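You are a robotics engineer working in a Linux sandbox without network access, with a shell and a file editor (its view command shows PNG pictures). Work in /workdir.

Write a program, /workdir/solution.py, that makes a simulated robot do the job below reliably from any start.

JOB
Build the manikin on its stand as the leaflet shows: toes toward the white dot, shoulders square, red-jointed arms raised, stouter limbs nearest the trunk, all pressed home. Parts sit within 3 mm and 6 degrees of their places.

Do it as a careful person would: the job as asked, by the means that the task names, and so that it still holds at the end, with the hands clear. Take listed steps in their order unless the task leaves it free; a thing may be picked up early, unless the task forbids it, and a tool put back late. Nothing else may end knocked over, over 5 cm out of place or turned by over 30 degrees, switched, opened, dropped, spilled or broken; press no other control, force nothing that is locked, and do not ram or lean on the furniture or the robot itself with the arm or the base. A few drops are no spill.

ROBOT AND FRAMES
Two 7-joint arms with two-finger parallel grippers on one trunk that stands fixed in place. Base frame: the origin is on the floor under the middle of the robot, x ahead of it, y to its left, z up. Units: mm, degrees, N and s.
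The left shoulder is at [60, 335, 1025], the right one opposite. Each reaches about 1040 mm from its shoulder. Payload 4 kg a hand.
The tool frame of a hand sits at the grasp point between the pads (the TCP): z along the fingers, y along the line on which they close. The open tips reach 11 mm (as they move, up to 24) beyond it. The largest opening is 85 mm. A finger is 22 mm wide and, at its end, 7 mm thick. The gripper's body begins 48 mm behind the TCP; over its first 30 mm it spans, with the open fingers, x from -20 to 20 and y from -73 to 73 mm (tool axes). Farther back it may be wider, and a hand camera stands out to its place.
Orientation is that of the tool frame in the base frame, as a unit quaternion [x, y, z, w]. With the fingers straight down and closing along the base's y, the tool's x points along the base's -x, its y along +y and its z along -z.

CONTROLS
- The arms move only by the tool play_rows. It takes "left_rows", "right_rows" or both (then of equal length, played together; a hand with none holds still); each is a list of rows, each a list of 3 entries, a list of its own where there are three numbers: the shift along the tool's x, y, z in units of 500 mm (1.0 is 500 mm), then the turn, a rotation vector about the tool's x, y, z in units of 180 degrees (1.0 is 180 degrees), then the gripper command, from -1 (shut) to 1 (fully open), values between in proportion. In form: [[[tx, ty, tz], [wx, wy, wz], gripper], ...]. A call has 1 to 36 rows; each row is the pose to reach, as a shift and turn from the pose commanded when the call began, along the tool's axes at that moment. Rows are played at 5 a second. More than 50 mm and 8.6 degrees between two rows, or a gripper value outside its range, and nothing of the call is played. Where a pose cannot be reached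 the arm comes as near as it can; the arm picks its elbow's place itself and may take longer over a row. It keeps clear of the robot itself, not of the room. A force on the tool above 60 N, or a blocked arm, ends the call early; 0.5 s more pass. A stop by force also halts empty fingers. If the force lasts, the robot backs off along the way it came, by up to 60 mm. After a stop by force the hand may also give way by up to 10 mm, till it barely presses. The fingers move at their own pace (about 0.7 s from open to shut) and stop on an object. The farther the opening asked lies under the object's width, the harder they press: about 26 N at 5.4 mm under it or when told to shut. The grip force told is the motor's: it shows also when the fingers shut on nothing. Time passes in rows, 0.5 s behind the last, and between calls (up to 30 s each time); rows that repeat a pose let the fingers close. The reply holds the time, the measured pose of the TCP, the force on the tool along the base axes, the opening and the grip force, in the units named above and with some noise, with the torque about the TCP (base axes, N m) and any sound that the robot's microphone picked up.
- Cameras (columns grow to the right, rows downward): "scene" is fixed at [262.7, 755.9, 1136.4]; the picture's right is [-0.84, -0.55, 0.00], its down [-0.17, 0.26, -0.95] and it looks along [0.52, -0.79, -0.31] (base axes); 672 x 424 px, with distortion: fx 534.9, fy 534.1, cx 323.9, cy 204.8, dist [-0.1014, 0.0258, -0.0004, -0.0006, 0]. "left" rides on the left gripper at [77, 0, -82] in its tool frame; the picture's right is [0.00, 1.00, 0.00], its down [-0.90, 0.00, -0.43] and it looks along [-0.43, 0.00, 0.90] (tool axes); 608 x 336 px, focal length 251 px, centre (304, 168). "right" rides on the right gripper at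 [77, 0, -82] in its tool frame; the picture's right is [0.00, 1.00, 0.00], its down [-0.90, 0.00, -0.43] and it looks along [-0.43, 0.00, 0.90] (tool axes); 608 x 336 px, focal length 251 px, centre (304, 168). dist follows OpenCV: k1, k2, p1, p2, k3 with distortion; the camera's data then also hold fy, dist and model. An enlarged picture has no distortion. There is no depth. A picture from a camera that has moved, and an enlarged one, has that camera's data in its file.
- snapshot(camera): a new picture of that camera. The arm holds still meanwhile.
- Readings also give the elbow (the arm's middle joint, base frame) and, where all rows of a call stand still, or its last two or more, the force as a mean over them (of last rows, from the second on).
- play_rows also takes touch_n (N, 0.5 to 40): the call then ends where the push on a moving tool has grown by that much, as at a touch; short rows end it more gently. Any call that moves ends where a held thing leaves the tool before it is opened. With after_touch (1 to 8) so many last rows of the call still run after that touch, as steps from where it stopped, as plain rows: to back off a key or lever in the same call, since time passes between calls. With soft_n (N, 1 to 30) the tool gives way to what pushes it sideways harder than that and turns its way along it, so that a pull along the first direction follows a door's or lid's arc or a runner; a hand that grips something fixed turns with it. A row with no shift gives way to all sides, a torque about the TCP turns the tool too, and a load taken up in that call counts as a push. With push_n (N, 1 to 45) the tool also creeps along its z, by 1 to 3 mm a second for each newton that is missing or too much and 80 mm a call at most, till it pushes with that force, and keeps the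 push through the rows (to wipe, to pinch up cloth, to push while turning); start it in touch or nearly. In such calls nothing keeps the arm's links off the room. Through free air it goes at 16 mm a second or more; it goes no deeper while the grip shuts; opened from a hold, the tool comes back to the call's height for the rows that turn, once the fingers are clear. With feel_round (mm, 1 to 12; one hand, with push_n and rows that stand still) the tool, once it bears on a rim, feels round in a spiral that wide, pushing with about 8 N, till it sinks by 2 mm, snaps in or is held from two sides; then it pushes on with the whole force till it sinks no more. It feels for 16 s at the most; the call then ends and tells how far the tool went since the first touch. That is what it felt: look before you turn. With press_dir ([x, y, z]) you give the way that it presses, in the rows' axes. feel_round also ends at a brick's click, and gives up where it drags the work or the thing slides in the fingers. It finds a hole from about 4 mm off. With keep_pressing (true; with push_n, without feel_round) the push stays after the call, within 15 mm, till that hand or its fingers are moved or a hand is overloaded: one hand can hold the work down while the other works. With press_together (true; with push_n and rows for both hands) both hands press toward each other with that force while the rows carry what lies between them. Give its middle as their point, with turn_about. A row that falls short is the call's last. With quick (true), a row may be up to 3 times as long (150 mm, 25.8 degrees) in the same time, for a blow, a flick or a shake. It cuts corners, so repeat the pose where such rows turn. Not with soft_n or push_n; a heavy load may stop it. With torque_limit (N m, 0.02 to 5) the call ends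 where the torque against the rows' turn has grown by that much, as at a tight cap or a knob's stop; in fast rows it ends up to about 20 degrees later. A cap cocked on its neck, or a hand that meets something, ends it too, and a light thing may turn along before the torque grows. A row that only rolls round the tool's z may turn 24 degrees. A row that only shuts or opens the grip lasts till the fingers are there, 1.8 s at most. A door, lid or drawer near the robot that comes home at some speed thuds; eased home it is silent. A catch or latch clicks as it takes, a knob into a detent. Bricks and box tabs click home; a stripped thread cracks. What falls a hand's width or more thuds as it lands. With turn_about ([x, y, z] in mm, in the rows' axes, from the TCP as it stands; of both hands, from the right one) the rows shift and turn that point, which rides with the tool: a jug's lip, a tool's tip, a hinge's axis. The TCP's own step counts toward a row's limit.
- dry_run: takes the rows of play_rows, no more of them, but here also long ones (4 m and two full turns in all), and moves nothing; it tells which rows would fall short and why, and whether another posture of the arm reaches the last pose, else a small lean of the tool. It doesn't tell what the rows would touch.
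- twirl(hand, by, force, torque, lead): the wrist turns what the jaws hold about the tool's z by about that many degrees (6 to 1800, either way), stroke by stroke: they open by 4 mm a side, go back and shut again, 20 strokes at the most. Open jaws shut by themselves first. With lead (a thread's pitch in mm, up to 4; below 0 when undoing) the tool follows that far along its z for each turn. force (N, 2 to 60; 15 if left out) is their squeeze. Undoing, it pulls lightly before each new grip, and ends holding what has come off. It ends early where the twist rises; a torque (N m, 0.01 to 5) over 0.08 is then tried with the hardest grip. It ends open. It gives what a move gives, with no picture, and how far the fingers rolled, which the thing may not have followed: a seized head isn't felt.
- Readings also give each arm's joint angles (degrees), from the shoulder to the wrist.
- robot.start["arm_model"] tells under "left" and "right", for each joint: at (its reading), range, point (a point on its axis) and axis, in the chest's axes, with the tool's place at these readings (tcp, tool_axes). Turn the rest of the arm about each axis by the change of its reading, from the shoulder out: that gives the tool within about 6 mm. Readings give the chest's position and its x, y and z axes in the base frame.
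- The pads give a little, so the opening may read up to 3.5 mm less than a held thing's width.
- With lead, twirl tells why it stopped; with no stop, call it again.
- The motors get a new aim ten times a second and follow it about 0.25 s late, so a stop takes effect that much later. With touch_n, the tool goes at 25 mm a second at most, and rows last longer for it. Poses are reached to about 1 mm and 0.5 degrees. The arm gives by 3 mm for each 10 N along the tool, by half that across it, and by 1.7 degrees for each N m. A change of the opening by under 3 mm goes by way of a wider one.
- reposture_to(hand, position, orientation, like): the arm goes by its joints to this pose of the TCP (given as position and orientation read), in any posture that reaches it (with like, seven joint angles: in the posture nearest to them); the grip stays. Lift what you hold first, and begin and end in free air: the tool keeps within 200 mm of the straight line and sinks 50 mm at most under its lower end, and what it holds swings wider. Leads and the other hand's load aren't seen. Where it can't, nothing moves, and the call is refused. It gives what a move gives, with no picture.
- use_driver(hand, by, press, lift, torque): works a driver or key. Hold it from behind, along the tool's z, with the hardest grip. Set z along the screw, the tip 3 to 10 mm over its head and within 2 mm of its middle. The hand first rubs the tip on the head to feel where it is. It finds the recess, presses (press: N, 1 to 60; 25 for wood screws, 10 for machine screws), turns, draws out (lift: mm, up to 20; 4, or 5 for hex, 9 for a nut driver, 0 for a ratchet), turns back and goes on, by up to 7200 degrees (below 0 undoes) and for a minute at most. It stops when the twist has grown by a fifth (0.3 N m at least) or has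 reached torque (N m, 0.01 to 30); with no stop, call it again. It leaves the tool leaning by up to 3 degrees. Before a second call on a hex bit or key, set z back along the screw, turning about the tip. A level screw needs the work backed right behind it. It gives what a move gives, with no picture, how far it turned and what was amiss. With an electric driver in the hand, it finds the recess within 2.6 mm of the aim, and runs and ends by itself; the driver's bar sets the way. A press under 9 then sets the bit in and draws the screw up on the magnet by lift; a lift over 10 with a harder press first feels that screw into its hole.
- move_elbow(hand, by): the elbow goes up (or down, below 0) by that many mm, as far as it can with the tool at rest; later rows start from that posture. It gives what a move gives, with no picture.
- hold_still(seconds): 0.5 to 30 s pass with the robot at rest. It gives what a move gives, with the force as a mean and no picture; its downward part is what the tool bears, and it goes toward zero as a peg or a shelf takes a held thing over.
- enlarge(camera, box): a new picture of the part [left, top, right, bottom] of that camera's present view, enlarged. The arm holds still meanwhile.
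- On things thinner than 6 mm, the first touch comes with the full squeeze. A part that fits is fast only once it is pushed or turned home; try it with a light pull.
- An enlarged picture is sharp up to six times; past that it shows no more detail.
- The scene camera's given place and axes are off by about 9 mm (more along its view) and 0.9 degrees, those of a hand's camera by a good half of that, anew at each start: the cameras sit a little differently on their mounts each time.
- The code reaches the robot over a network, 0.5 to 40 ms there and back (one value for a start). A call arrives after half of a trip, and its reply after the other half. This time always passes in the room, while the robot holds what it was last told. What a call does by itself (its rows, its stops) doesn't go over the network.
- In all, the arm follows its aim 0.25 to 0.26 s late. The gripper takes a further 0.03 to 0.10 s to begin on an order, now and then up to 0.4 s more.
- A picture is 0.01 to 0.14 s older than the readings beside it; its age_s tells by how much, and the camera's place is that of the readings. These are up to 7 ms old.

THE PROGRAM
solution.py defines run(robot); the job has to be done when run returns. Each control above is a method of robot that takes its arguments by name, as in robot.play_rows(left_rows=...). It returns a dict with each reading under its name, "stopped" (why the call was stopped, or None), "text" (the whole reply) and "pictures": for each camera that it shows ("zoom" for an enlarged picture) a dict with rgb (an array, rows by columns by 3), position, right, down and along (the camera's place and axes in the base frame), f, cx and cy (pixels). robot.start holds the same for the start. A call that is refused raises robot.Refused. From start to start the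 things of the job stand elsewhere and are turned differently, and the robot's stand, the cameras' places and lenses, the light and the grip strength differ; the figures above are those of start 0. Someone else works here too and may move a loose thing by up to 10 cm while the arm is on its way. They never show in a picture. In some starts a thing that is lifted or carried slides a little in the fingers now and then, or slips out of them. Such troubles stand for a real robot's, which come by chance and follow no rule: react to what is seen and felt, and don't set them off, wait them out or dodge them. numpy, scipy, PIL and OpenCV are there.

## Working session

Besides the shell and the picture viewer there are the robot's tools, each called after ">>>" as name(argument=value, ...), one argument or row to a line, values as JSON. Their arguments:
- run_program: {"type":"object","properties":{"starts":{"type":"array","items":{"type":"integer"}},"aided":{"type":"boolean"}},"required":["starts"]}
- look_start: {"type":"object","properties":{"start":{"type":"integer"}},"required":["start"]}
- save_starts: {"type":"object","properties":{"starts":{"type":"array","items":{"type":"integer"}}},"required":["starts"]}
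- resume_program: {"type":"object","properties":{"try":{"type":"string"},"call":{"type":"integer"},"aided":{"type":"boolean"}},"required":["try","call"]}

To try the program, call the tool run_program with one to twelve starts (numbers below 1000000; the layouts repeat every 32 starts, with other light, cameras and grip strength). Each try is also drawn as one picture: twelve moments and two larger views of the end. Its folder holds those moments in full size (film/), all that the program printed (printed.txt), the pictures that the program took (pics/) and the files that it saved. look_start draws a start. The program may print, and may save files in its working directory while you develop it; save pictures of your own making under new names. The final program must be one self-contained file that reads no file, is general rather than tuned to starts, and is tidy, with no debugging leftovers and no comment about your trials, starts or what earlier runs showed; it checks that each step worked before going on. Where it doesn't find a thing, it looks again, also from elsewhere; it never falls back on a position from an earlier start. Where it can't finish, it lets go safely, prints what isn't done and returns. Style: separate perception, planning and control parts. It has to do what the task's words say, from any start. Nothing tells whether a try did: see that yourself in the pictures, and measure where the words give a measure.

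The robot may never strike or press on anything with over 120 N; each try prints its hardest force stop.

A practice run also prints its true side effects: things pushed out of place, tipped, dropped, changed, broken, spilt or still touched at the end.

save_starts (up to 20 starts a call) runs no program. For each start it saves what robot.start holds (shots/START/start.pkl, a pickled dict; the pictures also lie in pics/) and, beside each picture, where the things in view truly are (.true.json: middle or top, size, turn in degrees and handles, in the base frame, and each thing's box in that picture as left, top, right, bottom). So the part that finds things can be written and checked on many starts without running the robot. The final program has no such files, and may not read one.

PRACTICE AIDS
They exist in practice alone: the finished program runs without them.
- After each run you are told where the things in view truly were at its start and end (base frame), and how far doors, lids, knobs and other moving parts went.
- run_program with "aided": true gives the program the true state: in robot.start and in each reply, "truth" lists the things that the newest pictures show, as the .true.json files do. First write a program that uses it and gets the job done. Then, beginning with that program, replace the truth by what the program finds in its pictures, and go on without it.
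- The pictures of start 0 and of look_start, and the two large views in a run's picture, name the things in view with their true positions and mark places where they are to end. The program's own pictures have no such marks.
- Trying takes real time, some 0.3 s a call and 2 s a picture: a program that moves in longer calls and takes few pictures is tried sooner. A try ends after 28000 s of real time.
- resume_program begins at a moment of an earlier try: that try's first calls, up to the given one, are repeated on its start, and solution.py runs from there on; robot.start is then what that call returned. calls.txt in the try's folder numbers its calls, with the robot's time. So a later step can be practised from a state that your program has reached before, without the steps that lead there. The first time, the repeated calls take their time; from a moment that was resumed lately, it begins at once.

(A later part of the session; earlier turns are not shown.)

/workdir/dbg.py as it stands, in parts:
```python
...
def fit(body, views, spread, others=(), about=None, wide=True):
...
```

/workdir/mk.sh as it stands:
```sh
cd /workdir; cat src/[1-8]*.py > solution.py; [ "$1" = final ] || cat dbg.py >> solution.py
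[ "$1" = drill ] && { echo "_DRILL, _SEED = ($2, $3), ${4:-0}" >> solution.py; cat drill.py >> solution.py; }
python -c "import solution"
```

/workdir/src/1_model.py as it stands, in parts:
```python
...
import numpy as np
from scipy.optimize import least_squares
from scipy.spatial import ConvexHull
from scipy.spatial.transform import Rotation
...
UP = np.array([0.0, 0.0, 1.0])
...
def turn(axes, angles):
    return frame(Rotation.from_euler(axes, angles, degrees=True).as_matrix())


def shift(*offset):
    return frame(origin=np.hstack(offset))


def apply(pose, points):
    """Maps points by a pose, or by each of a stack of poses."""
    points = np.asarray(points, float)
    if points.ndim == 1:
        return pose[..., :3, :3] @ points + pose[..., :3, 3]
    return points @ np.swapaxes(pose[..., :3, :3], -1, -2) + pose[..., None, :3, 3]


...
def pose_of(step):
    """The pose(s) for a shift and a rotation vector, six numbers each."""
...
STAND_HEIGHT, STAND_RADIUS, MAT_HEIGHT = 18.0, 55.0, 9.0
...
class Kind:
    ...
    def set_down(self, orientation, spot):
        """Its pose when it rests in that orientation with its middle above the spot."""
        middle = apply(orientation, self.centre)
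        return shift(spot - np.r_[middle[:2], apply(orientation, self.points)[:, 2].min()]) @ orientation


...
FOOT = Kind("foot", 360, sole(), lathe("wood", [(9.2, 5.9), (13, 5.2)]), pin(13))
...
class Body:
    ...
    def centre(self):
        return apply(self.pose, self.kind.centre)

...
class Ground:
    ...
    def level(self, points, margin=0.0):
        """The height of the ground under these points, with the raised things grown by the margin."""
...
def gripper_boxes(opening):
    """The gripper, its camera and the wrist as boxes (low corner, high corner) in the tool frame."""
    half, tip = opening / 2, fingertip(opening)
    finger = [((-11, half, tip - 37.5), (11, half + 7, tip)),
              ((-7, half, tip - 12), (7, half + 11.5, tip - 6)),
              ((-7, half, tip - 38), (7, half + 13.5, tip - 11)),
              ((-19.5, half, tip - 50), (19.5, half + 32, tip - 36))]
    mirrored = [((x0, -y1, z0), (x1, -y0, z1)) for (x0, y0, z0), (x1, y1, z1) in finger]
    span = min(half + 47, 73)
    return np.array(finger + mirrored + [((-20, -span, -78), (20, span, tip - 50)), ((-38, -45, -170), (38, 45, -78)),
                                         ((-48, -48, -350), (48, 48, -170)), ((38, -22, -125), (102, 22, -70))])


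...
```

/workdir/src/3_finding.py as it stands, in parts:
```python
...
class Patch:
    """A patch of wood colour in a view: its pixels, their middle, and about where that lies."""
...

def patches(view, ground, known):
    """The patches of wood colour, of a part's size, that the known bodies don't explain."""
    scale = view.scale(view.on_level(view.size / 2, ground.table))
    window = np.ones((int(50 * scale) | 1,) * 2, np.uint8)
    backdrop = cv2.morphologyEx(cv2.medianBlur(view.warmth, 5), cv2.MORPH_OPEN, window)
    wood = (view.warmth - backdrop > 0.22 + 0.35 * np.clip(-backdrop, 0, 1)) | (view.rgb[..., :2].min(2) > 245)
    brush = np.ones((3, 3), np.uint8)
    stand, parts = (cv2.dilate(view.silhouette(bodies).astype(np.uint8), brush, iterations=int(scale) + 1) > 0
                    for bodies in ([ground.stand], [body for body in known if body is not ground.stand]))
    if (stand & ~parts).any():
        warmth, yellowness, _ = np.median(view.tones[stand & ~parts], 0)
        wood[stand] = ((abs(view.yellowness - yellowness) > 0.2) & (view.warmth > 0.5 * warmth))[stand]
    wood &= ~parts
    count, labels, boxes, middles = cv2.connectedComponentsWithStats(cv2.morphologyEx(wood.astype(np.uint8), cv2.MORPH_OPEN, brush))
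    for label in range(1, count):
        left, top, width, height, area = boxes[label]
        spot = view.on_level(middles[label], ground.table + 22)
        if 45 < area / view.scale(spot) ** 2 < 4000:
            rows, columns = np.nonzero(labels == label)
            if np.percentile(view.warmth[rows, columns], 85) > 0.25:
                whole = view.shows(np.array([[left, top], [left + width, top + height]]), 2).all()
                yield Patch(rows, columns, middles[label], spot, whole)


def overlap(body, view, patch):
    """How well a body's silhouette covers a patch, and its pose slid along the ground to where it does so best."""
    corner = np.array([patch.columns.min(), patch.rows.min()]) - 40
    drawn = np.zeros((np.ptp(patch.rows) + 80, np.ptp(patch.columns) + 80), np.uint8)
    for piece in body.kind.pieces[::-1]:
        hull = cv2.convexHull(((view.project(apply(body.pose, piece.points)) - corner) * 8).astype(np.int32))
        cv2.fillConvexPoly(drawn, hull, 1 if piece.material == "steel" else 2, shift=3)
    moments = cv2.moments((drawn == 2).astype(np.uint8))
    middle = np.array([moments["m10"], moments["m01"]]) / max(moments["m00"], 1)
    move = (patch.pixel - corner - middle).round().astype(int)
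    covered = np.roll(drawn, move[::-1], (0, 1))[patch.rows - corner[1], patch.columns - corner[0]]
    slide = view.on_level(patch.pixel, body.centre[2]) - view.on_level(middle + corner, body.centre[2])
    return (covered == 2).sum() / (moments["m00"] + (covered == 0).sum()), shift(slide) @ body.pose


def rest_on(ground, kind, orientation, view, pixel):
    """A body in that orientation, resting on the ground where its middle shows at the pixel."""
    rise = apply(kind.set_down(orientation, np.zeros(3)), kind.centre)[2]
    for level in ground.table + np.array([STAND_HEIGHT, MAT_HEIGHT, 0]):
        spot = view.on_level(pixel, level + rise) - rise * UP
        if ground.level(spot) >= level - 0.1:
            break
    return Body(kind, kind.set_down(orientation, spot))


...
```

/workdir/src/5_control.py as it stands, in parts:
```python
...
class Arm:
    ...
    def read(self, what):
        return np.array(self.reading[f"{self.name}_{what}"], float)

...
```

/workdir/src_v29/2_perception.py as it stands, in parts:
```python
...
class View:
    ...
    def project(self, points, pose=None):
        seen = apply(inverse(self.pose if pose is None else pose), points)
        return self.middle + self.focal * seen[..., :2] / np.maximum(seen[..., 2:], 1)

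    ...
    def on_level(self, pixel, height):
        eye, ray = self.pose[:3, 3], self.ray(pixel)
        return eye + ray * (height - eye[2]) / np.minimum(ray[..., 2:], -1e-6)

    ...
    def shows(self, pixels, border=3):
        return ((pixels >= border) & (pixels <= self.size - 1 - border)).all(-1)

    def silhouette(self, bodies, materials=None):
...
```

```bash
cd /workdir && cat src/6_job.py
```

```text
# ============================================================================= job

# For the left hand: heading, lean, distance, the stand's angles above and aside in the picture, and roll.
CALIBRATION_VIEWS = [(-26, 40, 290, 0, 0, 0), (-20, 62, 260, 0, 0, 0), (-50, 45, 220, -5, 0, 0), (-26, 45, 230, 0, 0, 45),
                     (-26, 45, 230, 0, 0, -45), (10, 36, 200, -5, 0, 0), (-25, 50, 300, 13, 34, 0)]
# For the left hand, where it looks over the table from: x, y, height above the table, heading and lean.
LOOKOUTS = [(540, 300, 160, -10, 52), (490, 220, 170, 15, 45), (600, 420, 160, -40, 45), (600, 220, 160, 15, 45),
            (760, 300, 200, -40, 35)]
PATIENCE = 6


class Workplace:
    """The arms, and what they have seen of the things on the table."""

    def __init__(self, robot):
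        self.arms = {name: Arm(robot, name) for name in SIDES}
        self.figure, self.ground, self.loose = None, None, []

    @property
    def bodies(self):
        return self.figure.bodies + self.loose

    @property
    def hands(self):
        arms = self.arms.values()
        return [fingers(arm.pose, arm.width) for arm in arms] + [arm.load for arm in arms if arm.held]

    @property
    def reaches(self):
        return {name: arm.reach for name, arm in self.arms.items()}

    def other(self, arm):
        return next(other for other in self.arms.values() if other is not arm)

    def look(self, points, margin=12.0):
        return [view for view in (arm.zoom(points, margin) for arm in self.arms.values()) if view]

    def travel(self, arm, pose, *onward):
        """Takes a clear way to the pose, in a posture in which the arm can go on through the onward poses."""
        def way_to(goal):
            return route(arm.reach, arm.pose, goal, arm.width if arm.held else arm.opening, self.bodies, self.ground, arm.held)

        way = way_to(pose)
        if not arm.can_follow(way + list(onward)):
            retreat = way_to(arm.reach.staging(arm.pose, self.ground.table))
            arm.follow(retreat if arm.can_follow(retreat) else way_to(at_height(arm.pose, self.ground.table + 200)))
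            for like in arm.joints.postures([pose, *onward][-1]):
                arm.reposture(arm.reach.staging(pose, self.ground.table), like)
                way = way_to(pose)
                if arm.can_follow(way + list(onward)):
                    break
            else:
                raise Setback(f"the {arm.name} arm finds no posture for its way")
        arm.go(*way)

    def watch(self, arm, point, busy=()):
        arm.opening = 0 if arm.held else 20
        self.travel(arm, watching_pose(arm.reach, point, self.ground.table, busy))

    def lookout(self, arm, index, table):
        x, y, height, heading, lean = LOOKOUTS[index]
        return shift(x, y * arm.reach.side, table + height) @ leaning(heading * arm.reach.side, lean)

    def tour(self):
        """Takes both hands from lookout to lookout, and yields the number of each."""
        for index in range(len(LOOKOUTS)):
            for arm in self.arms.values():
                arm.opening = 0 if arm.held else 20
                self.travel(arm, self.lookout(arm, index, self.ground.table))
            yield index

    def sight_stand(self, arm, table):
        """Looks at the stand from all round; gives the views in which it was found, each with the stand as seen."""
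        side, sightings = arm.reach.side, []
        spots = (spot_stand(looking.snapshot(), table) for looking in (arm, self.other(arm)))
        middle = next((spot for spot in spots if spot is not None), None)
        for heading, lean, distance, above, aside, roll in CALIBRATION_VIEWS if middle is not None else ():
            pose = looking_at(middle, heading * side, lean, distance, above, aside * side, roll)
            if arm.can_follow([pose]):
                arm.go(pose)
                view = arm.zoom(middle + STAND_RADIUS * np.array([[1, 0, 0], [-1, 0, 0], [0, 1, 0], [0, -1, 0]]), 22)
                found = find_stand(view, middle, self.hands)
                if not found.good:
                    break
                sightings.append((view, found.body))
        arm.go(self.lookout(arm, 0, table))
        return sightings

    def set_up(self):
        """Measures the cameras' mounts and the table's height on the stand."""
        for arm in self.arms.values():
            pose = self.lookout(arm, 0, USUAL_TABLE_HEIGHT)
            if not any(arm.reposture(pose, like) for like in arm.joints.postures(pose)):
                arm.go(pose)
        sightings = [self.sight_stand(arm, USUAL_TABLE_HEIGHT) for arm in self.arms.values()]
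        if min(map(len, sightings)) < 5:
            raise Setback("the stand was not seen from all round")
        mounts = [arm.mount for arm in self.arms.values()]
        stand, misfit = calibrate(sightings[0] + sightings[1], mounts)
        if misfit > 1.5:
            for arm in self.arms.values():
                arm.mount = Mount()
            raise Setback("the views of the stand disagree")
        self.figure, self.ground = Figure(stand), Ground(stand.pose[2, 3] - STAND_HEIGHT, stand)

    def find_figure(self):
        """Finds the stand, with what is built on it, where it was or anywhere else; gives whether it did."""
        whole = joined(self.figure.bodies)
        guesses = [whole.pose]
        for arm in self.arms.values():
            middle = spot_stand(arm.snapshot(), self.ground.table)
            view = None if middle is None else arm.zoom(middle, 80)
            if view:
                pose = levelled(find_stand(view, middle, self.hands).body.pose)
                pose[2, 3] = whole.pose[2, 3]
                if all(abs(step_of(inverse(guess) @ pose)).max() > 3 for guess in guesses):
                    guesses.append(pose)
        bodies = [Body(whole.kind, pose) for pose in guesses]
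        found = max((fit(body, self.look(body.points), [2, 2, 0, 0, 0, 2], self.hands) for body in bodies), key=lambda found: found.support)
        if found.good:
            self.figure.move(levelled(found.body.pose) @ inverse(whole.pose))
        return found.good

    def wanted(self):
        """How many parts of each kind the figure lacks that are neither seen nor held."""
        wanted = Counter({kind: len(places) for kind, places in self.figure.open_steps()})
        return wanted - Counter(body.kind for body in self.loose + [arm.held for arm in self.arms.values() if arm.held])

    def scan(self, arm, kinds):
        """Adds the parts of these kinds that the arm sees from where it is."""
        hands, wide = self.hands, arm.snapshot()
        spots = [patch.spot for patch in patches(wide, self.ground, self.bodies + hands)
                 if 545 < patch.spot[0] < 960 and -90 < patch.spot[1] * arm.reach.side < 590]
        while spots:
            first = min(spots, key=lambda spot: abs(spot[1]))
            group = [spot for spot in spots if abs(spot[0] - first[0]) < 50 and abs(spot[1] - first[1]) < 130]
            spots = [spot for spot in spots if not any(spot is member for member in group)]
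            view = arm.zoom(group, 42)
            for patch in patches(view, self.ground, self.bodies + hands) if view else ():
                if patch.whole and min(np.linalg.norm(patch.spot - spot) for spot in group) < 20:
                    score, body = identify(view, patch, kinds, self.ground, self.bodies + hands)
                    if score > 1.5:
                        self.loose.append(body)

    def survey(self):
        """Looks over the table anew, from as many places as it takes to find all the parts that the figure lacks."""
        for index in self.tour():
            if index == 0:
                mats = [mat for arm in self.arms.values() for mat in find_mats(arm.snapshot(), self.ground.table)
                        if mat.centre[1] * arm.reach.side > 0]
                self.ground.mats = mats if len(mats) >= len(self.ground.mats) else self.ground.mats
                self.loose = []
            for arm in self.arms.values():
                self.scan(arm, list(self.wanted()) if index else PARTS)
            if not self.wanted():
                break
        if not self.ground.pegs:
            self.ground.pegs = [Body(PEG, body.pose) for body in self.loose if body.upright]


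class Builder:
    """Builds the figure part by part."""

    def __init__(self, robot):
        self.work = Workplace(robot)
        self.unpressed, self.reseated = set(), Counter()
        self.begun = self.retried = False

    # ----- measuring

    def see_part(self, arm, part):
        """Measures anew the pose of a part that is to be gripped."""
        work, kind = self.work, part.kind
        view = arm.zoom(part.points)
        spread = [2, 2, 0.1, 0, 0, max(kind.turn_per_mm, 3 * (kind.period > 0))] if part.upright else [2, 2, 0.5, 3, 3, 5]
        others = [body for body in work.bodies if body is not part] + work.hands
        found = fit(part, [view] if view else [], spread, others)
        if not found.good:
            raise Setback(f"the {kind.name} is not where it was")
        part.pose = found.body.pose

    def see_bearers(self, view, place):
        """Measures where the figure stands, by what is to bear the part."""
        figure = self.work.figure
        bearers = figure.bearers(place)
        whole, others = joined(bearers), [body for body in figure.bodies if body not in bearers] + self.work.hands
        found = fit(whole, [view] if view else [], [0.8, 0.8, 0.1, 0, 0, 0], others, wide=figure.stand not in bearers)
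        if not found.good:
            raise Setback("the figure is not where it was")
        figure.move(shift((found.body.centre - whole.centre) * (1, 1, 0)))

    def see_held(self, arm, views):
        """Measures how the part lies in the fingers; it may have slid far."""
        load = arm.load
        jaws, spin = arm.pose[:3, 1], load.kind.turn_per_mm
        ahead = unit(np.cross(jaws, load.pose[:3, 2]))
        about = frame(np.column_stack([ahead, jaws, np.cross(ahead, jaws)]), apply(load.pose, (0, *GRIP_POINTS[load.kind][0])))
        others = self.work.figure.bodies + self.work.hands[:2]
        found = None
        tries = [(0, [1, 0.5, 1, 3, 1, spin]), (0, [2.5, 0.7, 2.5, 4, 5, 2 * spin]), (0, [5, 1, 5, 4, 14, 3 * spin])]
        tries += [(roll, [2, 0.7, 2, 3, 3, 2 * spin]) for roll in (-60, 60) if load.kind is HAND]
        for roll, spread in tries:
            looser = fit(Body(load.kind, load.pose @ turn("z", roll)), views, spread, others, about)
            if found is None or looser.support > found.support + 0.06:
                found = looser
            if found.support > 0.87:
                break
        if not found.good:
            raise Setback(f"the {load.kind.name} is not seen in the fingers")
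        arm.held = Body(load.kind, inverse(arm.pose) @ found.body.pose)

    def aim(self, arm, place):
        """Measures the pin and the held part against each other, with the arm's own camera and the other one's."""
        figure, watcher = self.work.figure, self.work.other(arm)
        seat, bearers = figure.seat(place)[:3, 3], figure.bearers(place)
        points = np.vstack([arm.load.points, seat - 25 * UP, seat + 10 * UP])
        own, aside = arm.zoom(points), watcher.zoom(points)
        self.see_bearers(own, place)
        others = [body for body in figure.bodies if body not in bearers] + self.work.hands
        self.see_held(arm, [own, aside] if aside and register(aside, joined(bearers), others) else [own])

    def examine(self, place, kind, views):
        """Notes what the views show at a place: whether a part is there, how it is turned, and whether it stands proud."""
        figure = self.work.figure
        seat, known = figure.seat(place), figure.parts.get(place)
        part, doubt = known or Body(kind, shift(2 * UP) @ seat), 1 if known else 2
        others = [body for body in figure.bodies if body is not part] + self.work.hands
        found = fit(part, views, [0.8, 0.8, 1.3 * doubt, 0.3, 0.3, 2 * doubt ** 2 * kind.turn_per_mm], others)
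        gap = found.body.pose[2, 3] - seat[2, 3]
        if found.support > (0.62 if known else 0.8):
            if gap > 2.5 or not known:
                self.unpressed.add(place)
            figure.put(place, kind, figure.twist(found.body), max(gap, 0) * (place in self.unpressed))
        elif known and found.hits and found.support < 0.4:
            del figure.parts[place]

    def inspect(self):
        """Looks the figure over from the bottom up, also at the next free pins, on which a slipped part may have dropped."""
        work, figure, watched = self.work, self.work.figure, -np.inf
        for kind, height, across in LEAFLET:
            places = [(x, height) for x in across]
            for place in places:
                if not figure.bearers(place):
                    figure.parts.pop(place, None)
            next_up = [free for _, frees in figure.open_steps()[:1] for free in frees]
            places = [place for place in places if figure.bearers(place) and (place in figure.parts or place in next_up)]
            if places and height > watched + 75:
                watched = height + 60
                for arm in work.arms.values():
                    work.watch(arm, apply(figure.stand.pose, watched * UP))
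            views = work.look(np.vstack([apply(figure.seat(place), kind.points) for place in places])) if places else []
            for place in places:
                self.examine(place, kind, views)

    # ----- handling

    def prepare(self, arm, tools, goal):
        """Sends the other arm to watch the goal from where it is in the way of none of the tool's poses."""
        arm.reach.shunned += tools
        busy = [tool @ shift(0, 0, -distance) for tool in tools for distance in (0, 110)]
        self.work.watch(self.work.other(arm), goal[:3, 3] + 15 * UP, busy)

    def take(self, arm, move):
        """Closes in on a part, measuring it on the way, and grips it."""
        part, grasp = move.part, move.grasp
        part.pose, arm.opening = move.taken, grasp.width + OPEN_TO_PICK
        for distance in (110, BACK_OFF):
            self.work.travel(arm, part.pose @ grasp.tool @ shift(0, 0, -distance), part.pose @ grasp.tool)
            self.see_part(arm, part)
        tool = part.pose @ grasp.tool
        arm.go(*[tool @ shift(0, 0, -distance) for distance in (35, 20, 5, 0)])
        arm.settle(tool, (1, 0.4, 1))
        arm.grip(part.kind, grasp)

    def pick(self, arm, move):
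        self.take(arm, move)
        self.work.loose.remove(move.part)
        self.begun, self.retried = True, False
        arm.go(shift(25 * UP) @ arm.pose, step=10)

    def mount(self, arm, place, goal):
        """Brings the held part to its place, where its pose is to be about goal, and presses it home."""
        work, figure, kind = self.work, self.work.figure, arm.held.kind
        spin = frame((inverse(figure.seat(place)) @ goal)[:3, :3])
        lift = (21 if kind is HIP else 14) * UP

        def at_seat():
            return figure.seat(place) @ spin @ inverse(arm.held.pose)

        back = -unit(at_seat()[:3, 2] * (1, 1, 0))
        work.travel(arm, shift(lift + 110 * back + 30 * UP) @ at_seat(), at_seat())
        self.see_bearers(work.other(arm).zoom([goal[:3, 3] - 25 * UP, goal[:3, 3] + 10 * UP], 25), place)
        for _ in range(3):
            work.travel(arm, shift(lift + STAND_OFF * back) @ at_seat())
            self.aim(arm, place)
            turned = np.linalg.norm(step_of(inverse(arm.pose) @ at_seat())[3:])
            if turned > 30 or clearance(at_seat(), gripper_boxes(arm.width), figure.bodies, work.ground) < -0.5:
                raise Setback(f"the {kind.name} has slid too far in the fingers")
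            arm.go(shift(lift) @ at_seat(), step=15)
            insertion = Insertion(arm, at_seat())
            if insertion.find_pin():
                return self.leave(arm, place, kind, insertion.home)
            arm.go(shift(lift) @ at_seat(), step=5)
        raise Setback(f"the {kind.name} does not find its pin")

    def leave(self, arm, place, kind, home):
        """Lets go of a part on its pin, and looks at how it sits."""
        figure = self.work.figure
        figure.put(place, kind)
        self.unpressed.add(place)
        arm.let_go()
        if home or arm.snaps > 0:
            self.unpressed.remove(place)
        arm.withdraw()
        self.examine(place, kind, self.work.look(figure.parts[place].points))
        if place not in figure.parts:
            raise Setback(f"the {kind.name} is not seen at its place")

    def reseat(self, place):
        """Grips a part again on its pin, turns it square and presses it home."""
        work, figure = self.work, self.work.figure
        seat, part = figure.seat(place), figure.parts[place]
        self.reseated[place] += 1
        move = plan_move(work.reaches, Body(part.kind, part.pose), [seat], [body for body in work.bodies if body is not part], work.ground)
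        if move is None:
            return
        arm, grasp = work.arms[move.hand], move.grasp
        self.prepare(arm, [move.taken @ grasp.tool], seat)
        move.part = part
        self.take(arm, move)
        try:
            twist = figure.twist(part)
            way = [part.pose @ turn("z", angle) @ grasp.tool for angle in np.linspace(0, -twist, int(abs(twist) / 3) + 2)[1:]]
            arm.go(*way)
            insertion = Insertion(arm, shift((seat[2, 3] - part.pose[2, 3]) * UP) @ way[-1], again=True)
            insertion.press()
        except Setback:
            arm.let_go()
            raise
        self.leave(arm, place, part.kind, insertion.home)

    def set_down(self, arm, pose):
        """Lowers the held part till it touches, at about that pose, and lets go."""
        tool = pose @ inverse(arm.held.pose)
        self.work.travel(arm, shift(30 * UP) @ tool, tool)
        rest = arm.force
        arm.follow([shift(-10 * UP) @ tool], step=2.5, touch_n=1.5)
        arm.unload(rest)
        arm.let_go()
        arm.set_fingers(arm.opening + 4)
        arm.withdraw()

    def put_away(self, arm):
        """Sets the held part down on free ground: upright if that can be done."""
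        work, kind = self.work, arm.held.kind
        grasp, spot = Grasp(inverse(arm.held.pose), arm.width, 0), free_spot(arm.reach.side, work.bodies, work.ground)
        poses = (plan_leaving(arm.reach, grasp, kind.set_down(held, spot) @ alike(kind), work.bodies, work.ground)[1]
                 for held, _ in ways_to_set_down(kind))
        hanging = kind.set_down(leaning(0, 30) @ frame(arm.held.pose[:3, :3]), spot)
        self.set_down(arm, next((pose for pose in poses if pose is not None), hanging))

    def carry_on(self, arm):
        """Mounts the part that the arm still holds after a setback, or else puts it away."""
        work, kind = self.work, arm.held.kind
        grasp = Grasp(inverse(arm.held.pose), arm.width, 0)
        options = [(*plan_leaving(arm.reach, grasp, work.figure.seat(place) @ alike(kind), work.bodies, work.ground), place)
                   for due, places in work.figure.open_steps()[:1] if due is kind for place in places]
        _, goal, place = min(options, key=lambda option: option[0], default=(0, None, None))
        if goal is None or self.retried:
            self.put_away(arm)
            raise Setback(f"the {kind.name} was put down to be taken anew")
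        self.retried = True
        self.prepare(arm, [goal @ grasp.tool], goal)
        self.mount(arm, place, goal)

    def add_part(self, kind, places):
        work = self.work
        parts = [body for body in work.loose if body.kind is kind]
        if not parts:
            raise Setback(f"no {kind.name} is to be seen")
        seats = [work.figure.seat(place) for place in places]
        move, index = plan_step(work.reaches, parts, seats, work.bodies, work.ground)
        move = move or plan_relay(work.reaches, parts[0], seats, work.bodies, work.ground)
        if move is None:
            raise Setback(f"no {kind.name} can be taken")
        arm = work.arms[move.hand]
        self.prepare(arm, [move.taken @ move.grasp.tool, move.left @ move.grasp.tool], seats[index or 0])
        self.pick(arm, move)
        if index is None:
            self.set_down(arm, move.left)
            raise Setback(f"the {kind.name} was laid out for a better grasp")
        self.mount(arm, places[index], move.left)

    # ----- the order of the work

    def flawed(self):
        """The places whose parts are not pressed home or not square."""
        figure = self.work.figure
        return [place for place, part in figure.parts.items() if place in self.unpressed or abs(figure.twist(part)) > 3.5]

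    def next_task(self):
        """What is to be done next, as a method and its arguments; None if nothing is."""
        tasks = [(self.carry_on, arm) for arm in self.work.arms.values() if arm.held]
        tasks += [(self.reseat, place) for place in self.flawed() if self.reseated[place] < 3]
        tasks += [(self.add_part, *step) for step in self.work.figure.open_steps()]
        return tasks[0] if tasks else None

    def take_stock(self):
        """Takes the hands out of the work and looks at everything anew."""
        work = self.work
        if work.figure is None:
            work.set_up()
        for arm in work.arms.values():
            if arm.pose[0, 3] > 560:
                arm.follow([shift(20 * UP) @ arm.pose if arm.held else arm.pose @ shift(0, 0, -40)], step=8)
        if not any(work.find_figure() for _ in work.tour()):
            raise Setback("the stand is not to be seen")
        if self.begun:
            self.inspect()
        if work.figure.open_steps():
            work.survey()

    def build(self):
        """Adds part after part.  After a setback, and at the end, it looks at everything anew."""
        setbacks = 0
        for _ in range(5 * PATIENCE):
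            try:
                self.take_stock()
                if not self.next_task():
                    return
                while task := self.next_task():
                    self.perform(*task)
                    setbacks = 0
            except Setback as setback:
                print(f"Looking again: {setback}.")
                setbacks += 1
                if setbacks > PATIENCE:
                    return

    def perform(self, method, *arguments):
        method(*arguments)
        for arm in self.work.arms.values():
            arm.reach.shunned = []

    def finish(self):
        """Lets go of what is held, takes the hands clear, and tells what isn't done."""
        work = self.work
        if work.figure is None:
            print("Not done: the stand was not found.")
            return
        faults = [f"one {kind.name} is not mounted" for kind, places in work.figure.open_steps() for _ in places]
        faults += [f"one {work.figure.parts[place].kind.name} is not square and home" for place in self.flawed()]
        for arm in work.arms.values():
            try:
                if arm.held:
                    self.put_away(arm)
                work.travel(arm, work.lookout(arm, 0, work.ground.table + 60))
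            except Setback as setback:
                faults.append(str(setback))
        print("Not done: " + "; ".join(faults) + "." if faults else "The manikin is built.")


def run(robot):
    builder = Builder(robot)
    builder.build()
    builder.finish()
```

```bash
cd /workdir && cat dbg.py drill.py dev.py t8.py lastscan.py tile.py; ls runs | tail -30
```

```text
# ---- development only
import pickle as _pk, time as _tm, traceback as _tb, sys as _sys, os as _os
np.set_printoptions(precision=2, suppress=True, linewidth=170)
_fit, _run, _N = fit, run, [0]
_LOG = open('log.txt', 'w', buffering=1)
_print = print
def print(*a, **k):
    _print(*a, file=_LOG, **k)
    if str(a[0]).startswith(('Looking again', 'Not done', 'The man', 'DROP', 'TWIST', 'RESEAT')): _print(*a)
def _draw(view, b, others, txt):
    im = np.clip(view.rgb, 0, 255).astype(np.uint8).copy()
    o = trace(b, view, others)
    if len(o.points):
        px = view.project(apply(b.pose, o.points)); off, ok = view.edges(px, o.normals, 3); ok &= abs(off) < 2
        for p, k in zip(px, ok): cv2.circle(im, tuple((p * 16).astype(int).tolist()), 12, (0, 255, 0) if k else (255, 0, 255), -1, cv2.LINE_AA, 4)
    cv2.putText(im, txt, (4, 14), 0, .5, (255, 255, 0), 1, cv2.LINE_AA)
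    return im
def fit(body, views, spread, others=(), about=None, wide=True):
    f = _fit(body, views, spread, others, about, wide)
    who = _sys._getframe(1).f_code.co_name
    if who not in ('identify', 'find_stand'):
        _N[0] += 1
        A = shift(body.centre) if about is None else about
        print(f'  fit{_N[0]} {who} {body.kind.name}', step_of(inverse(A) @ f.body.pose @ inverse(body.pose) @ A), '%.2f' % f.support, [(len(h), int(100 * h.mean())) for h in f.hits], 'at', f.body.pose[:3, 3], 'tilt %.1f' % angle_between(f.body.pose[:3, 2], UP))
        if views: cv2.imwrite(f'fit{_N[0]:03}.jpg', np.hstack([_draw(v, f.body, others, f'{_N[0]} {who} {body.kind.name}') for v in views])[..., ::-1])
        _pk.dump((body.kind.name, body.pose, [v._pic for v in views], [v.mount for v in views and []], [(v.mount.step, v.mount.offset) for v in views], spread, about, wide, [(o.kind.name, o.pose, o.kind.points if o.kind.name == 'fingers' else None) for o in others]), open(f'fit{_N[0]:03}.pkl', 'wb'))
    return f
_vinit = View.__init__
def _vi(s, picture, mount):
    _vinit(s, picture, mount); s._pic = picture
View.__init__ = _vi
_note = Arm.note
def _n(s, r):
    ex = [x for x in r['text'].split('\n') if x and not x.startswith(('stop', 'left_', 'right_', 'chest', 'time_s', 'left joints', 'right joints'))]
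    if ex or r['stopped']: print('   >>', s.name, r['time_s'], _sys._getframe(2).f_code.co_name, (r['stopped'] or '')[:70], ex)
    return _note(s, r)
Arm.note = _n
_ps = plan_step
def plan_step(*a, **k):
    m, i = r = _ps(*a, **k)
    if m:
        t, l = m.taken @ m.grasp.tool, m.left @ m.grasp.tool
        print(f'PLAN {m.part.kind.name} {m.hand} at {m.part.centre.round()} az {bearing(t[:3,2]):.0f} {bearing(l[:3,2]):.0f} lean {angle_between(t[:3,2],-UP):.0f} {angle_between(l[:3,2],-UP):.0f} w {m.grasp.width:.1f} cost {m.grasp.cost:.1f} {m.cost:.1f}')
    else: print('PLAN none')
    return r
_pr = plan_relay
def plan_relay(*a):
    m = _pr(*a)
    if m:
        t, l = m.taken @ m.grasp.tool, m.left @ m.grasp.tool
        print(f'RELAY {m.part.kind.name} {m.hand} at {m.part.centre.round()} to {m.left[:3,3].round()} az {bearing(t[:3,2]):.0f} {bearing(l[:3,2]):.0f} lean {angle_between(t[:3,2],-UP):.0f} {angle_between(l[:3,2],-UP):.0f} cost {m.cost:.1f}')
    return m
_rp = Arm.reposture
def _r2(s, pose, like):
    print('  reposture', s.name, s.read('joint angles').round(), like.round()); r = _rp(s, pose, like); print('   ->', r); return r
Arm.reposture = _r2
_cf = Arm.can_follow
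def _c2(s, way):
    ok = _cf(s, way)
    if not ok: print('  cannot', s.name, s.read('joint angles').round(), len(way), s.robot.dry_run(**s.rows(way))['text'][:260])
    return ok
Arm.can_follow = _c2
_cal = calibrate
def calibrate(s, m):
    r = _cal(s, m); print('CAL', len(s), step_of(r[0].pose), round(r[1], 2), m[0].step, m[1].step, m[1].offset); return r
_id = identify
def identify(v, p, *a):
    sc, b = r = _id(v, p, *a); print('  id', p.spot.round(), round(sc, 2), b and (b.kind.name, bool(b.upright), b.centre.round())); return r
_sf = Arm.set_fingers
def _s(s, o):
    _sf(s, o); print('  fingers', s.name, round(o, 1), s.width, s.read('grip_force'), s.force, s.read('joint angles').round(), s.reading['time_s'])
Arm.set_fingers = _s
_CALLS = [0]
class _R:
    def __init__(s, r): s._r = r; s.start = r.start; s.Refused = r.Refused
    def __getattr__(s, n):
        f = getattr(s._r, n)
        def g(**k):
            _CALLS[0] += 1
            r = f(**k)
            if r.get('truth') and n == 'snapshot': _TRUTH.append(r['truth'])
            return r
        return g
_KINDS = {k.name: k for k in PARTS + [STAND] + [v for v in list(globals().values()) if isinstance(v, Kind)]}
class _P(_pk.Pickler):
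    def persistent_id(s, o):
        if isinstance(o, Kind) and _KINDS.get(o.name) is o: return ('K', o.name)
        if isinstance(o, _R): return ('R', 0)
        if isinstance(o, type) and globals().get(o.__name__) is o: return ('C', o.__name__)
        if isinstance(o, (Kind, Piece, Body, Ground, Mount, Arm, Builder, Reach, Joints, Workplace, Figure)): 
            if id(o) not in s.seen:
                s.seen[id(o)] = o; return ('N', id(o), type(o).__name__, o.__dict__)
            return ('O', id(o))
class _U(_pk.Unpickler):
    def persistent_load(s, p):
        if p[0] == 'K': return _KINDS[p[1]]
        if p[0] == 'R': return s.robot
        if p[0] == 'C': return globals()[p[1]]
        o = s.seen.setdefault(p[1], None)
        if o is None: o = s.seen[p[1]] = object.__new__(globals()[p[2]])
        if p[0] == 'N': o.__dict__.update(p[3])
        return o
def _save(b):
    with open(f'state{_CALLS[0]:04}.pkl', 'wb') as f:
        p = _P(f); p.seen = {}; p.dump((b, {k: {**v, 'rgb': v['rgb'][:, :, :1] * 0} for k, v in b.work.arms['left'].robot.start['pictures'].items() if k != 'scene'}))
    print('STATE', _CALLS[0], len(b.work.figure.parts))
def _load(name, robot):
    u = _U(open(name, 'rb')); u.seen = {}; u.robot = robot
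    return u.load()
_ap = Builder.perform
def _a(s, m, *a):
    _save(s)
    if m.__name__ == 'reseat': print('RESEAT', s.work.figure.parts[a[0]].kind.name, '%.1f' % s.work.figure.twist(s.work.figure.parts[a[0]]), a[0] in s.unpressed)
    return _ap(s, m, *a)
Builder.perform = _a
_ex = Builder.examine
def _e(s, place, kind, views):
    _ex(s, place, kind, views); p = s.work.figure.parts.get(place)
    print('  DEV', kind.name, place, p and round(float(s.work.figure.twist(p)), 1), place in s.unpressed)
Builder.examine = _e
_ea = Arm.ease
def _e2(s, rest, down):
    r = _ea(s, rest, down); ins = _sys._getframe(1).f_locals.get('self')
    print('    ', ins.offset if isinstance(ins, Insertion) else 'unload', r.round(1), s.width, s.snaps); return r
Arm.ease = _e2
_ip = Insertion.press
def _p(s):
    print('  above', s.offset); return _ip(s)
Insertion.press = _p
_sv = Workplace.survey
def _s3(s):
    _sv(s); print('  SURVEY wanted', {k.name: n for k, n in s.wanted().items()}, 'lying', [(b.kind.name, b.centre.round(), round(float(angle_between(b.pose[:3, 2], UP)))) for b in s.loose if not b.upright])
    seen = {}
    for t in _TRUTH[-40:]:
        for x in t: seen[x['name']] = seen.get(x['name'], set()) | {(tuple(x.get('centre', ())), x.get('yaw'))}
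    for k in list(s.wanted()) + [b.kind for b in s.loose if not b.upright]: print('  TRUTH', k.name, seen.get('manikin ' + k.name))
    del _TRUTH[:]
Workplace.survey = _s3
_TRUTH = []
def run(robot):
    robot = _R(robot); t0 = _tm.time()
    try:
        if robot.start['time_s'] > 1:
            name = open('/workdir/resume.txt').read().strip()
            b, pics = _load(name, robot); _CALLS[0] = int(name[-8:-4])
            robot.start['pictures'] = pics
            for a in b.work.arms.values(): a.reading = robot.start
            b.build(); b.finish()
        else: _run(robot)
    except Exception: print(_tb.format_exc()); _print(_tb.format_exc()[-150:])
    print('REAL', round(_tm.time() - t0), 'CPU', round(_tm.process_time()))


# ---- practice drills (development only): parts are let fall or turned on purpose
_P_DROP, _P_TWIST = _DRILL
_RNG, _DROP = [None], {'in': None, 'n': Counter()}
def _rng(arm):
    if _RNG[0] is None: _RNG[0] = np.random.default_rng(int(abs(np.sum(arm.robot.start['left_joint angles'])) * 1000) + _SEED)
    return _RNG[0]
_tk = Builder.take
def _t(s, arm, move):
    _tk(s, arm, move); r = _rng(arm); k = move.part.kind
    loose = any(move.part is b for b in s.work.loose)
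    _DROP['in'] = int(r.integers(2, 34)) if loose and r.random() < _P_DROP * 0.25 ** _DROP['n'][k] else None
Builder.take = _t
_pl = Arm.play
def _p2(s, poses, **o):
    n = _DROP['in']
    if s.held and n is not None and not o:
        if n >= len(poses): _DROP['in'] -= len(poses)
        else:
            _DROP['in'] = None; _DROP['n'][s.held.kind] += 1
            k = s.held.kind; poses = poses[:n + 3]; rows = s.rows(poses)
            for row in rows[s.name + '_rows'][n:]: row[2] = min((s.width + 6) / 42.5 - 1, 1)
            s.reading = s.call('play_rows', **rows); print('DROP', k.name, s.load.centre.round())
            s.held = None; s.opening = s.width + 3
            raise Setback(f'the {k.name} was let fall')
    return _pl(s, poses, **o)
Arm.play = _p2
_mt = Builder.mount
def _m(s, arm, place, goal):
    k = arm.held.kind; r = _rng(arm)
    if k.period and k is not HIP and r.random() < _P_TWIST:
        a = r.choice([-1, 1]) * r.uniform(7, 14); print('TWIST', k.name, round(a)); goal = goal @ turn('z', a)
    return _mt(s, arm, place, goal)
Builder.mount = _m
import glob,pickle,time,sys
exec(''.join(open(f).read() for f in sorted(glob.glob('/workdir/src/[1-8]*.py'))))
np.set_printoptions(precision=2,suppress=True,linewidth=190)
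def draw(view,bodies,others=(),col=(0,255,0)):
    im=np.clip(view.rgb,0,255).astype(np.uint8).copy()
    for b in bodies:
        o=trace(b,view,[x for x in list(others)+list(bodies) if x is not b])
        if not len(o.points): continue
        px=view.project(apply(b.pose,o.points)); off,ok=view.edges(px,o.normals,3); ok&=abs(off)<2
        for p,k in zip(px,ok): cv2.circle(im,tuple((p*16).astype(int).tolist()),12,col if k else (255,0,255),-1,cv2.LINE_AA,4)
    return im
def sheet(T,cols,name='v/a.png',scale=1):
    T=list(T)+[T[0]*0]*(-len(T)%cols)
    im=np.vstack([np.hstack(T[i:i+cols]) for i in range(0,len(T),cols)])
    cv2.imwrite(name,cv2.resize(im,None,fx=scale,fy=scale,interpolation=cv2.INTER_AREA)[...,::-1])
# offline planning for fallen parts
from dev import *
import json
K={k.name:k for k in PARTS}
def scene(s):
    t=json.load(open(f'shots/{s}/pics/000_scene.true.json')); t=t['things'] if 'things' in t else t
    st=[x for x in t if 'stand' in x['name']][0]; S=Body(STAND,shift(*st['centre'][:2],758)@turn('z',st['yaw'])@shift(0,6,0))
    loose=[Body(K[x['name'][8:]],shift(*x['centre'][:2],749)@turn('z',x['yaw'])@shift(0,7.3*('foot' in x['name']),0)) for x in t if x['name'][8:] in K]
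    f=[b for b in loose if b.kind is FOOT and b.centre[1]<0]
    if f and sum(b.kind is HAND for b in loose)<2: loose.append(Body(HAND,f[0].pose@shift(50,-7.3,0)))
    mats=[]
    for sg,k in ((1,HIP),(-1,CHEST)):
        b=[b for b in loose if b.kind is k][0]; mats.append(Body(Kind('mat',180,block((-120,-80,0),(120,80,9))),b.pose@shift(0,-40,-9)))
    return Figure(S), loose, Ground(740.,S,mats,[Body(PEG,b.pose) for b in loose])
R={n:Reach(g,np.array([60,335*g,1025.])) for n,g in SIDES.items()}
def show(m):
    a,b=m.taken@m.grasp.tool,m.left@m.grasp.tool
    return f'{m.hand[0]} az {bearing(a[:3,2]):4.0f} {bearing(b[:3,2]):4.0f} lean {angle_between(a[:3,2],-UP):3.0f} {angle_between(b[:3,2],-UP):3.0f} cam{int(b[2,0]>0)} side {np.degrees(np.arcsin(a[2,1])):3.0f} g {m.grasp.cost:.1f} c {m.cost:4.1f}'
if __name__=='__main__':
  rng=np.random.default_rng(int(sys.argv[2]))
  F,loose,G=scene(int(sys.argv[1]))
  for kind,places in F.open_steps():
    for place in places:
        ps=[p for p in loose if p.kind is kind]; p=min(ps,key=lambda p:-p.centre[1]*place[0]); loose.remove(p)
        for _ in range(int(sys.argv[3])):
            while True:
                spot=np.array([rng.uniform(620,820),rng.uniform(-300,300),0]); spot[2]=G.level(spot)
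                if G.level(spot,25)==G.level(spot,-25) and all(np.linalg.norm((b.centre-spot)[:2])>28 for b in loose+G.pegs+F.bodies): break
            ri=rng.integers(1,len(kind.rests)); h=rng.uniform(-180,180)
            b=Body(kind,kind.set_down(turn('z',h)@kind.rests[ri],spot)); bodies=loose+F.bodies+[b]
            t0=time.time(); m=plan_move(R,b,[F.seat(place)],bodies,G); t1=time.time()
            r=None if m else plan_relay(R,b,[F.seat(place)],bodies,G)
            if not m or m.cost>12: print(f'{kind.name:10} r{ri} {spot[0]:4.0f} {spot[1]:4.0f} pin->{bearing(b.pose[:3,2]):4.0f}', show(m) if m else 'RELAY '+show(r)+f' up {r.left[2,2]:.1f}' if r else 'NONE', f't {t1-t0:.0f} {time.time()-t1:.0f}', flush=True)
        F.parts[place]=Body(kind,F.seat(place))
# tile the zooms of the last survey's first lookout that are near a point
import sys,glob,json,numpy as np,cv2
run=sys.argv[1]; P=np.array(list(map(float,sys.argv[2:5]))); n=int(sys.argv[5]); out=[]
fs=sorted(glob.glob(f'runs/{run}/pics/*.json'),key=lambda f:int(f.split('/')[-1].split('_')[0]))
for f in fs[::-1]:
    if 'true' in f or 'scene' in f: continue
    j=json.load(open(f)); d=P-j['position']; z=d@j['along']
    if z<30: continue
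    u=j['cx']+j['f']*(d@j['right'])/z; v=j['cy']+j['f']*(d@j['down'])/z
    if 20<u<588 and 20<v<316 and j['f']/z>float(sys.argv[6]):
        im=cv2.imread(f[:-5]+'.png'); s=j['f']/z; r=45*s
        c=cv2.warpAffine(im,np.array([[150/r,0,150-u*150/r],[0,150/r,150-v*150/r]]),(300,300),flags=cv2.INTER_CUBIC)
        cv2.putText(c,run[4:]+' '+f.split('/')[-1][:-5]+' %.1f'%s,(3,12),0,.45,(0,255,255),1); out.append(c)
        if len(out)==n: break
out+= [np.zeros((300,300,3),np.uint8)]*(n-len(out))
cv2.imwrite(sys.argv[7],np.hstack(out))
import sys
from PIL import Image, ImageDraw
def tile(out, files, cols=2, scale=1.0):
    ims=[Image.open(f).convert('RGB') for f in files]
    ims=[i.resize((int(i.width*scale),int(i.height*scale)),Image.LANCZOS) for i in ims]
    w=max(i.width for i in ims); h=max(i.height for i in ims)
    rows=(len(ims)+cols-1)//cols
    o=Image.new('RGB',(w*cols,h*rows))
    for k,i in enumerate(ims):
        ImageDraw.Draw(i).text((3,3),files[k].split('/')[-1],fill=(255,255,0))
        o.paste(i,((k%cols)*w,(k//cols)*h))
    o.save(out)
if __name__=='__main__':
    tile(sys.argv[1],sys.argv[4:],int(sys.argv[2]),float(sys.argv[3]))
025_start1
025_start2
025_start3
025_start4
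025_start6
026_start2
026_start6
027_start2
028_start0
029_start10
029_start11
029_start2
029_start3
029_start4
029_start5
029_start6
029_start7
029_start8
029_start9
030_start0
030_start1
030_start12
030_start13
030_start14
030_start15
030_start16
030_start17
030_start18
030_start19
031_start19
```

```bash
cd /workdir && cp -r src src_v30 && python - <<'EOF'
import re
def sub(f, a, b, n=1):
    s = open(f).read()
    assert s.count(a) >= 1, (f, a)
    assert n != 1 or s.count(a) == 1, (f, a, s.count(a))
    open(f, 'w').write(s.replace(a, b))

# gripper model
sub('src/1_model.py', """    return np.array(finger + mirrored + [((-20, -span, -78), (20, span, tip - 50)), ((-38, -45, -170), (38, 45, -78)),
                                         ((-48, -48, -350), (48, 48, -170)), ((38, -22, -125), (102, 22, -70))])
""", """    body = [((-20, -span, -78), (20, span, tip - 50)), ((-38, -45, -170), (38, 45, -78)), ((-54, -22, -120), (-38, 22, -78))]
    wrist = [((-48, -48, -200), (48, 48, -170)), ((-70, -70, -350), (70, 70, -200))]
    return np.array(finger + mirrored + body + wrist + [((38, -22, -125), (102, 22, -70))])
""")

s = open('src/3_finding.py').read()
i = s.index('def patches(')
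s = s[:i] + '''def wood_in(view, ground, known):
    """Where a view shows wood that the known bodies don't explain, and where it shows those bodies."""
    scale = view.scale(view.on_level(view.size / 2, ground.table))
    window = np.ones((int(50 * scale) | 1,) * 2, np.uint8)
    backdrop = cv2.morphologyEx(cv2.medianBlur(view.warmth, 5), cv2.MORPH_OPEN, window)
    wood = (view.warmth - backdrop > 0.22 + 0.35 * np.clip(-backdrop, 0, 1)) | (view.rgb[..., :2].min(2) > 245)
    brush = np.ones((3, 3), np.uint8)
    stand, parts = (cv2.dilate(view.silhouette(bodies).astype(np.uint8), brush, iterations=int(scale) + 1) > 0
                    for bodies in ([ground.stand], [body for body in known if body is not ground.stand]))
    if (stand & ~parts).any():
        warmth, yellowness, _ = np.median(view.tones[stand & ~parts], 0)
        wood[stand] = ((abs(view.yellowness - yellowness) > 0.2) & (view.warmth > 0.5 * warmth))[stand]
    return cv2.morphologyEx((wood & ~parts).astype(np.uint8), cv2.MORPH_OPEN, brush), parts


def patches(view, ground, known):
    """The patches of wood colour, of a part's size, that the known bodies don't explain."""
    count, labels, boxes, middles = cv2.connectedComponentsWithStats(wood_in(view, ground, known)[0])
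    for label in range(1, count):
        left, top, width, height, area = boxes[label]
        spot = view.on_level(middles[label], ground.table + 15)
        if 45 < area / view.scale(spot) ** 2 < 4000:
            rows, columns = np.nonzero(labels == label)
            if np.percentile(view.warmth[rows, columns], 85) > 0.25:
                whole = view.shows(np.array([[left, top], [left + width, top + height]]), 2).all()
                yield Patch(rows, columns, middles[label], spot, whole)


''' + s[s.index('def overlap('):s.index('def rest_on(')] + '''def find_standing(view, patch, kinds, ground, others):
    """The part of these kinds that, standing on a mat, explains a patch best; None where none does."""
    guesses = []
    for kind in kinds:
        rise = kind.centre[2] * UP
        spot = view.on_level(patch.pixel, ground.table + MAT_HEIGHT + rise[2]) - rise
        tried = [(*overlap(Body(kind, kind.set_down(turn("z", heading), spot)), view, patch), kind)
                 for heading in range(0, max(kind.period, 1), 15)]
        guesses += sorted(tried, key=lambda guess: -guess[0])[:1 + (kind is FOOT)]
    guesses.sort(key=lambda guess: -guess[0])
    results = [(1.5, None)]
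    for share, pose, kind in guesses[:5]:
        if share > max(0.5, guesses[0][0] - 0.1):
            found = fit(Body(kind, pose), [view], [1, 1, 0.3, 0, 0, 6 * (kind.period > 0)], others)
            if found.good:
                results.append((found.support + overlap(found.body, view, patch)[0], found.body))
    return max(results, key=lambda result: result[0])[1]


class Hull:
    """The room about a spot that unexplained wood may fill, as several views have it."""
    CELL = 1.5

    def __init__(self, views, spot, ground, known):
        self.cells = np.moveaxis(np.mgrid[-51:52:self.CELL, -51:52:self.CELL, -3:70:self.CELL], 0, -1) + (*spot[:2], ground.table)
        votes = []
        for view in views:
            wood, hidden = wood_in(view, ground, known)
            vote = np.pad((2.0 * wood - 1) * ~hidden, 1)
            pixels = np.clip(view.project(self.cells).round().astype(int) + 1, 0, view.size + 1)
            votes.append(vote[pixels[..., 1], pixels[..., 0]])
        agreed = np.maximum(np.sum(votes, 0), 0) / np.maximum(np.abs(votes).sum(0), 0.6 * len(views))
        self.filled = gaussian_filter(agreed ** 2 * (self.cells[..., 2] > ground.level(self.cells, -2)), 0.8, mode="constant")

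    def holds(self, points):
        """How surely wood lies at these points."""
        index = ((points - self.cells[0, 0, 0]) / self.CELL).round().astype(int)
        return self.filled[tuple(np.moveaxis(np.clip(index, 0, np.array(self.filled.shape) - 1), -1, 0))]

    def best_pose(self, kind):
        """The pose in which a part fills the hull best, and how well it does."""
        random = np.random.default_rng(0)
        points = 0.9 * (random.permutation(np.concatenate([piece.skin for piece in kind.pieces if piece.material != "steel"]))[:100] - kind.centre)
        chance = gaussian_filter(self.filled, 2).ravel() ** 4 + 1e-12
        steps = np.c_[random.choice(self.cells.reshape(-1, 3), 20000, p=chance / chance.sum()),
                      Rotation.from_quat(random.normal(size=(20000, 4))).as_rotvec(degrees=True)]
        for scatter in (2, 1.4, 1, 0.6, 0.3, 0):
            merit = self.holds(apply(pose_of(steps), points)).mean(1)
            best = steps[np.argsort(-merit)[:60]]
            steps = np.vstack([best, np.repeat(best, 50, 0) + random.normal(size=(3000, 6)) * scatter * (1, 1, 1, 6, 6, 6)])
        return pose_of(best[0]) @ shift(-kind.centre), merit.max()


def find_fallen(views, spot, kinds, ground, others):
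    """The part of these kinds that the views show near a spot, however it lies; None where they show none."""
    hull, results = Hull(views, spot, ground, others), [(0.62, None)]
    for kind in kinds:
        pose, share = hull.best_pose(kind)
        ways = [turn("ZX", [spin, flip]) for spin in range(0, max(kind.period, 1), 90) for flip in (0, 180)] if share > 0.4 else []
        for way in ways:
            body = Body(kind, pose @ shift(kind.centre) @ way @ shift(-kind.centre))
            for _ in range(2):
                found = fit(body, views, [1.2, 1.2, 1.5, 5, 5, 8 * (kind.period > 0)], others, body.pose @ shift(kind.centre))
                body = found.body
            results.append((found.support, body))
    return max(results, key=lambda result: result[0])[1]
'''
open('src/3_finding.py', 'w').write(s)
sub('src/1_model.py', "from scipy.optimize import least_squares\n", "from scipy.ndimage import gaussian_filter\nfrom scipy.optimize import least_squares\n")
EOF
sh mk.sh; cat t7.py | head -30; ls runs/030_start0 | grep -v '^fit' ; grep -h -E "CAL|SURVEY|TRUTH|DROP|STATE" runs/030_start0/log.txt | tail -22 | cut -c1-250
```

```text
import sys, pickle, glob, re
from solution import *
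import solution as S
np.set_printoptions(precision=2, suppress=True, linewidth=170)
KINDS = {k.name: k for k in PARTS + [STAND]}
def load(f):
    name, pose, pics, _, mounts, spread, about, wide, others = pickle.load(open(f, 'rb'))
    views = [View(p, Mount(*m)) for p, m in zip(pics, mounts)]
    oth = []
    for n, p, pts in others:
        if n == 'fingers': oth.append(Body(Kind('fingers', 360, *[Piece('black', q) for q in pts.reshape(-1, 8, 3)]), p))
        elif n in KINDS: oth.append(Body(KINDS[n], p))
    return Body(KINDS[name], pose), views, oth, about
def draw(view, b, others, txt):
    im = np.clip(view.rgb, 0, 255).astype(np.uint8).copy()
    o = trace(b, view, others)
    if len(o.points):
        px = view.project(apply(b.pose, o.points)); off, ok = view.edges(px, o.normals, 3); ok &= abs(off) < 2
        for p, k in zip(px, ok): cv2.circle(im, tuple((p * 16).astype(int).tolist()), 12, (0, 255, 0) if k else (255, 0, 255), -1, cv2.LINE_AA, 4)
    cv2.putText(im, txt, (4, 14), 0, .5, (255, 255, 0), 1, cv2.LINE_AA)
    return im
def firsts(run):
    prev = False
    for l in open(run + '/log.txt'):
        if l.startswith('PLAN'): prev = True; hand = 'L' if ' left ' in l else 'R'
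        m = re.match(r'  fit(\d+) see_held', l)
        if m and prev: prev = False; yield f'{run}/fit{int(m[1]):03}.pkl', hand
if __name__ == '__main__':
  for run in sys.argv[1:]:
    for f, hand in firsts(run):
calls.txt
film
film.png
log.txt
pics
printed.txt
solution.py
state0080.pkl
state0109.pkl
state0140.pkl
state0165.pkl
state0248.pkl
state0270.pkl
state0295.pkl
state0348.pkl
state0372.pkl
state0405.pkl
state0507.pkl
state0532.pkl
state0564.pkl
state0653.pkl
state0742.pkl
state0828.pkl
state0912.pkl
state1001.pkl
state1087.pkl
  TRUTH thigh {((762.0, -404.0, 779.0), -95.0), ((733.0, 342.0, 779.0), -60.0)}
STATE 507 4
STATE 532 4
STATE 564 5
  SURVEY wanted {'thigh': 1} lying []
  TRUTH thigh {((764.0, -40.0, 846.0), -64.0), ((733.0, 342.0, 779.0), -60.0)}
STATE 653 5
  SURVEY wanted {'thigh': 1} lying []
  TRUTH thigh {((764.0, -40.0, 846.0), -64.0), ((733.0, 342.0, 779.0), -60.0)}
STATE 742 5
  SURVEY wanted {'thigh': 1} lying []
  TRUTH thigh {((764.0, -40.0, 846.0), -64.0), ((733.0, 342.0, 779.0), -60.0)}
STATE 828 5
  SURVEY wanted {'thigh': 1} lying []
  TRUTH thigh {((764.0, -40.0, 846.0), -64.0), ((733.0, 342.0, 779.0), -60.0)}
STATE 912 5
  SURVEY wanted {'thigh': 1} lying []
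  TRUTH thigh {((764.0, -40.0, 846.0), -64.0), ((733.0, 342.0, 779.0), -60.0)}
STATE 1001 5
  SURVEY wanted {'thigh': 1} lying []
  TRUTH thigh {((764.0, -40.0, 846.0), -64.0), ((733.0, 342.0, 779.0), -60.0)}
STATE 1087 5Traceback (most recent call last):
  File "<string>", line 1, in <module>
    import solution
  File "/workdir/solution.py", line 1794, in <module>
    _id = identify
          ^^^^^^^^
NameError: name 'identify' is not defined
```

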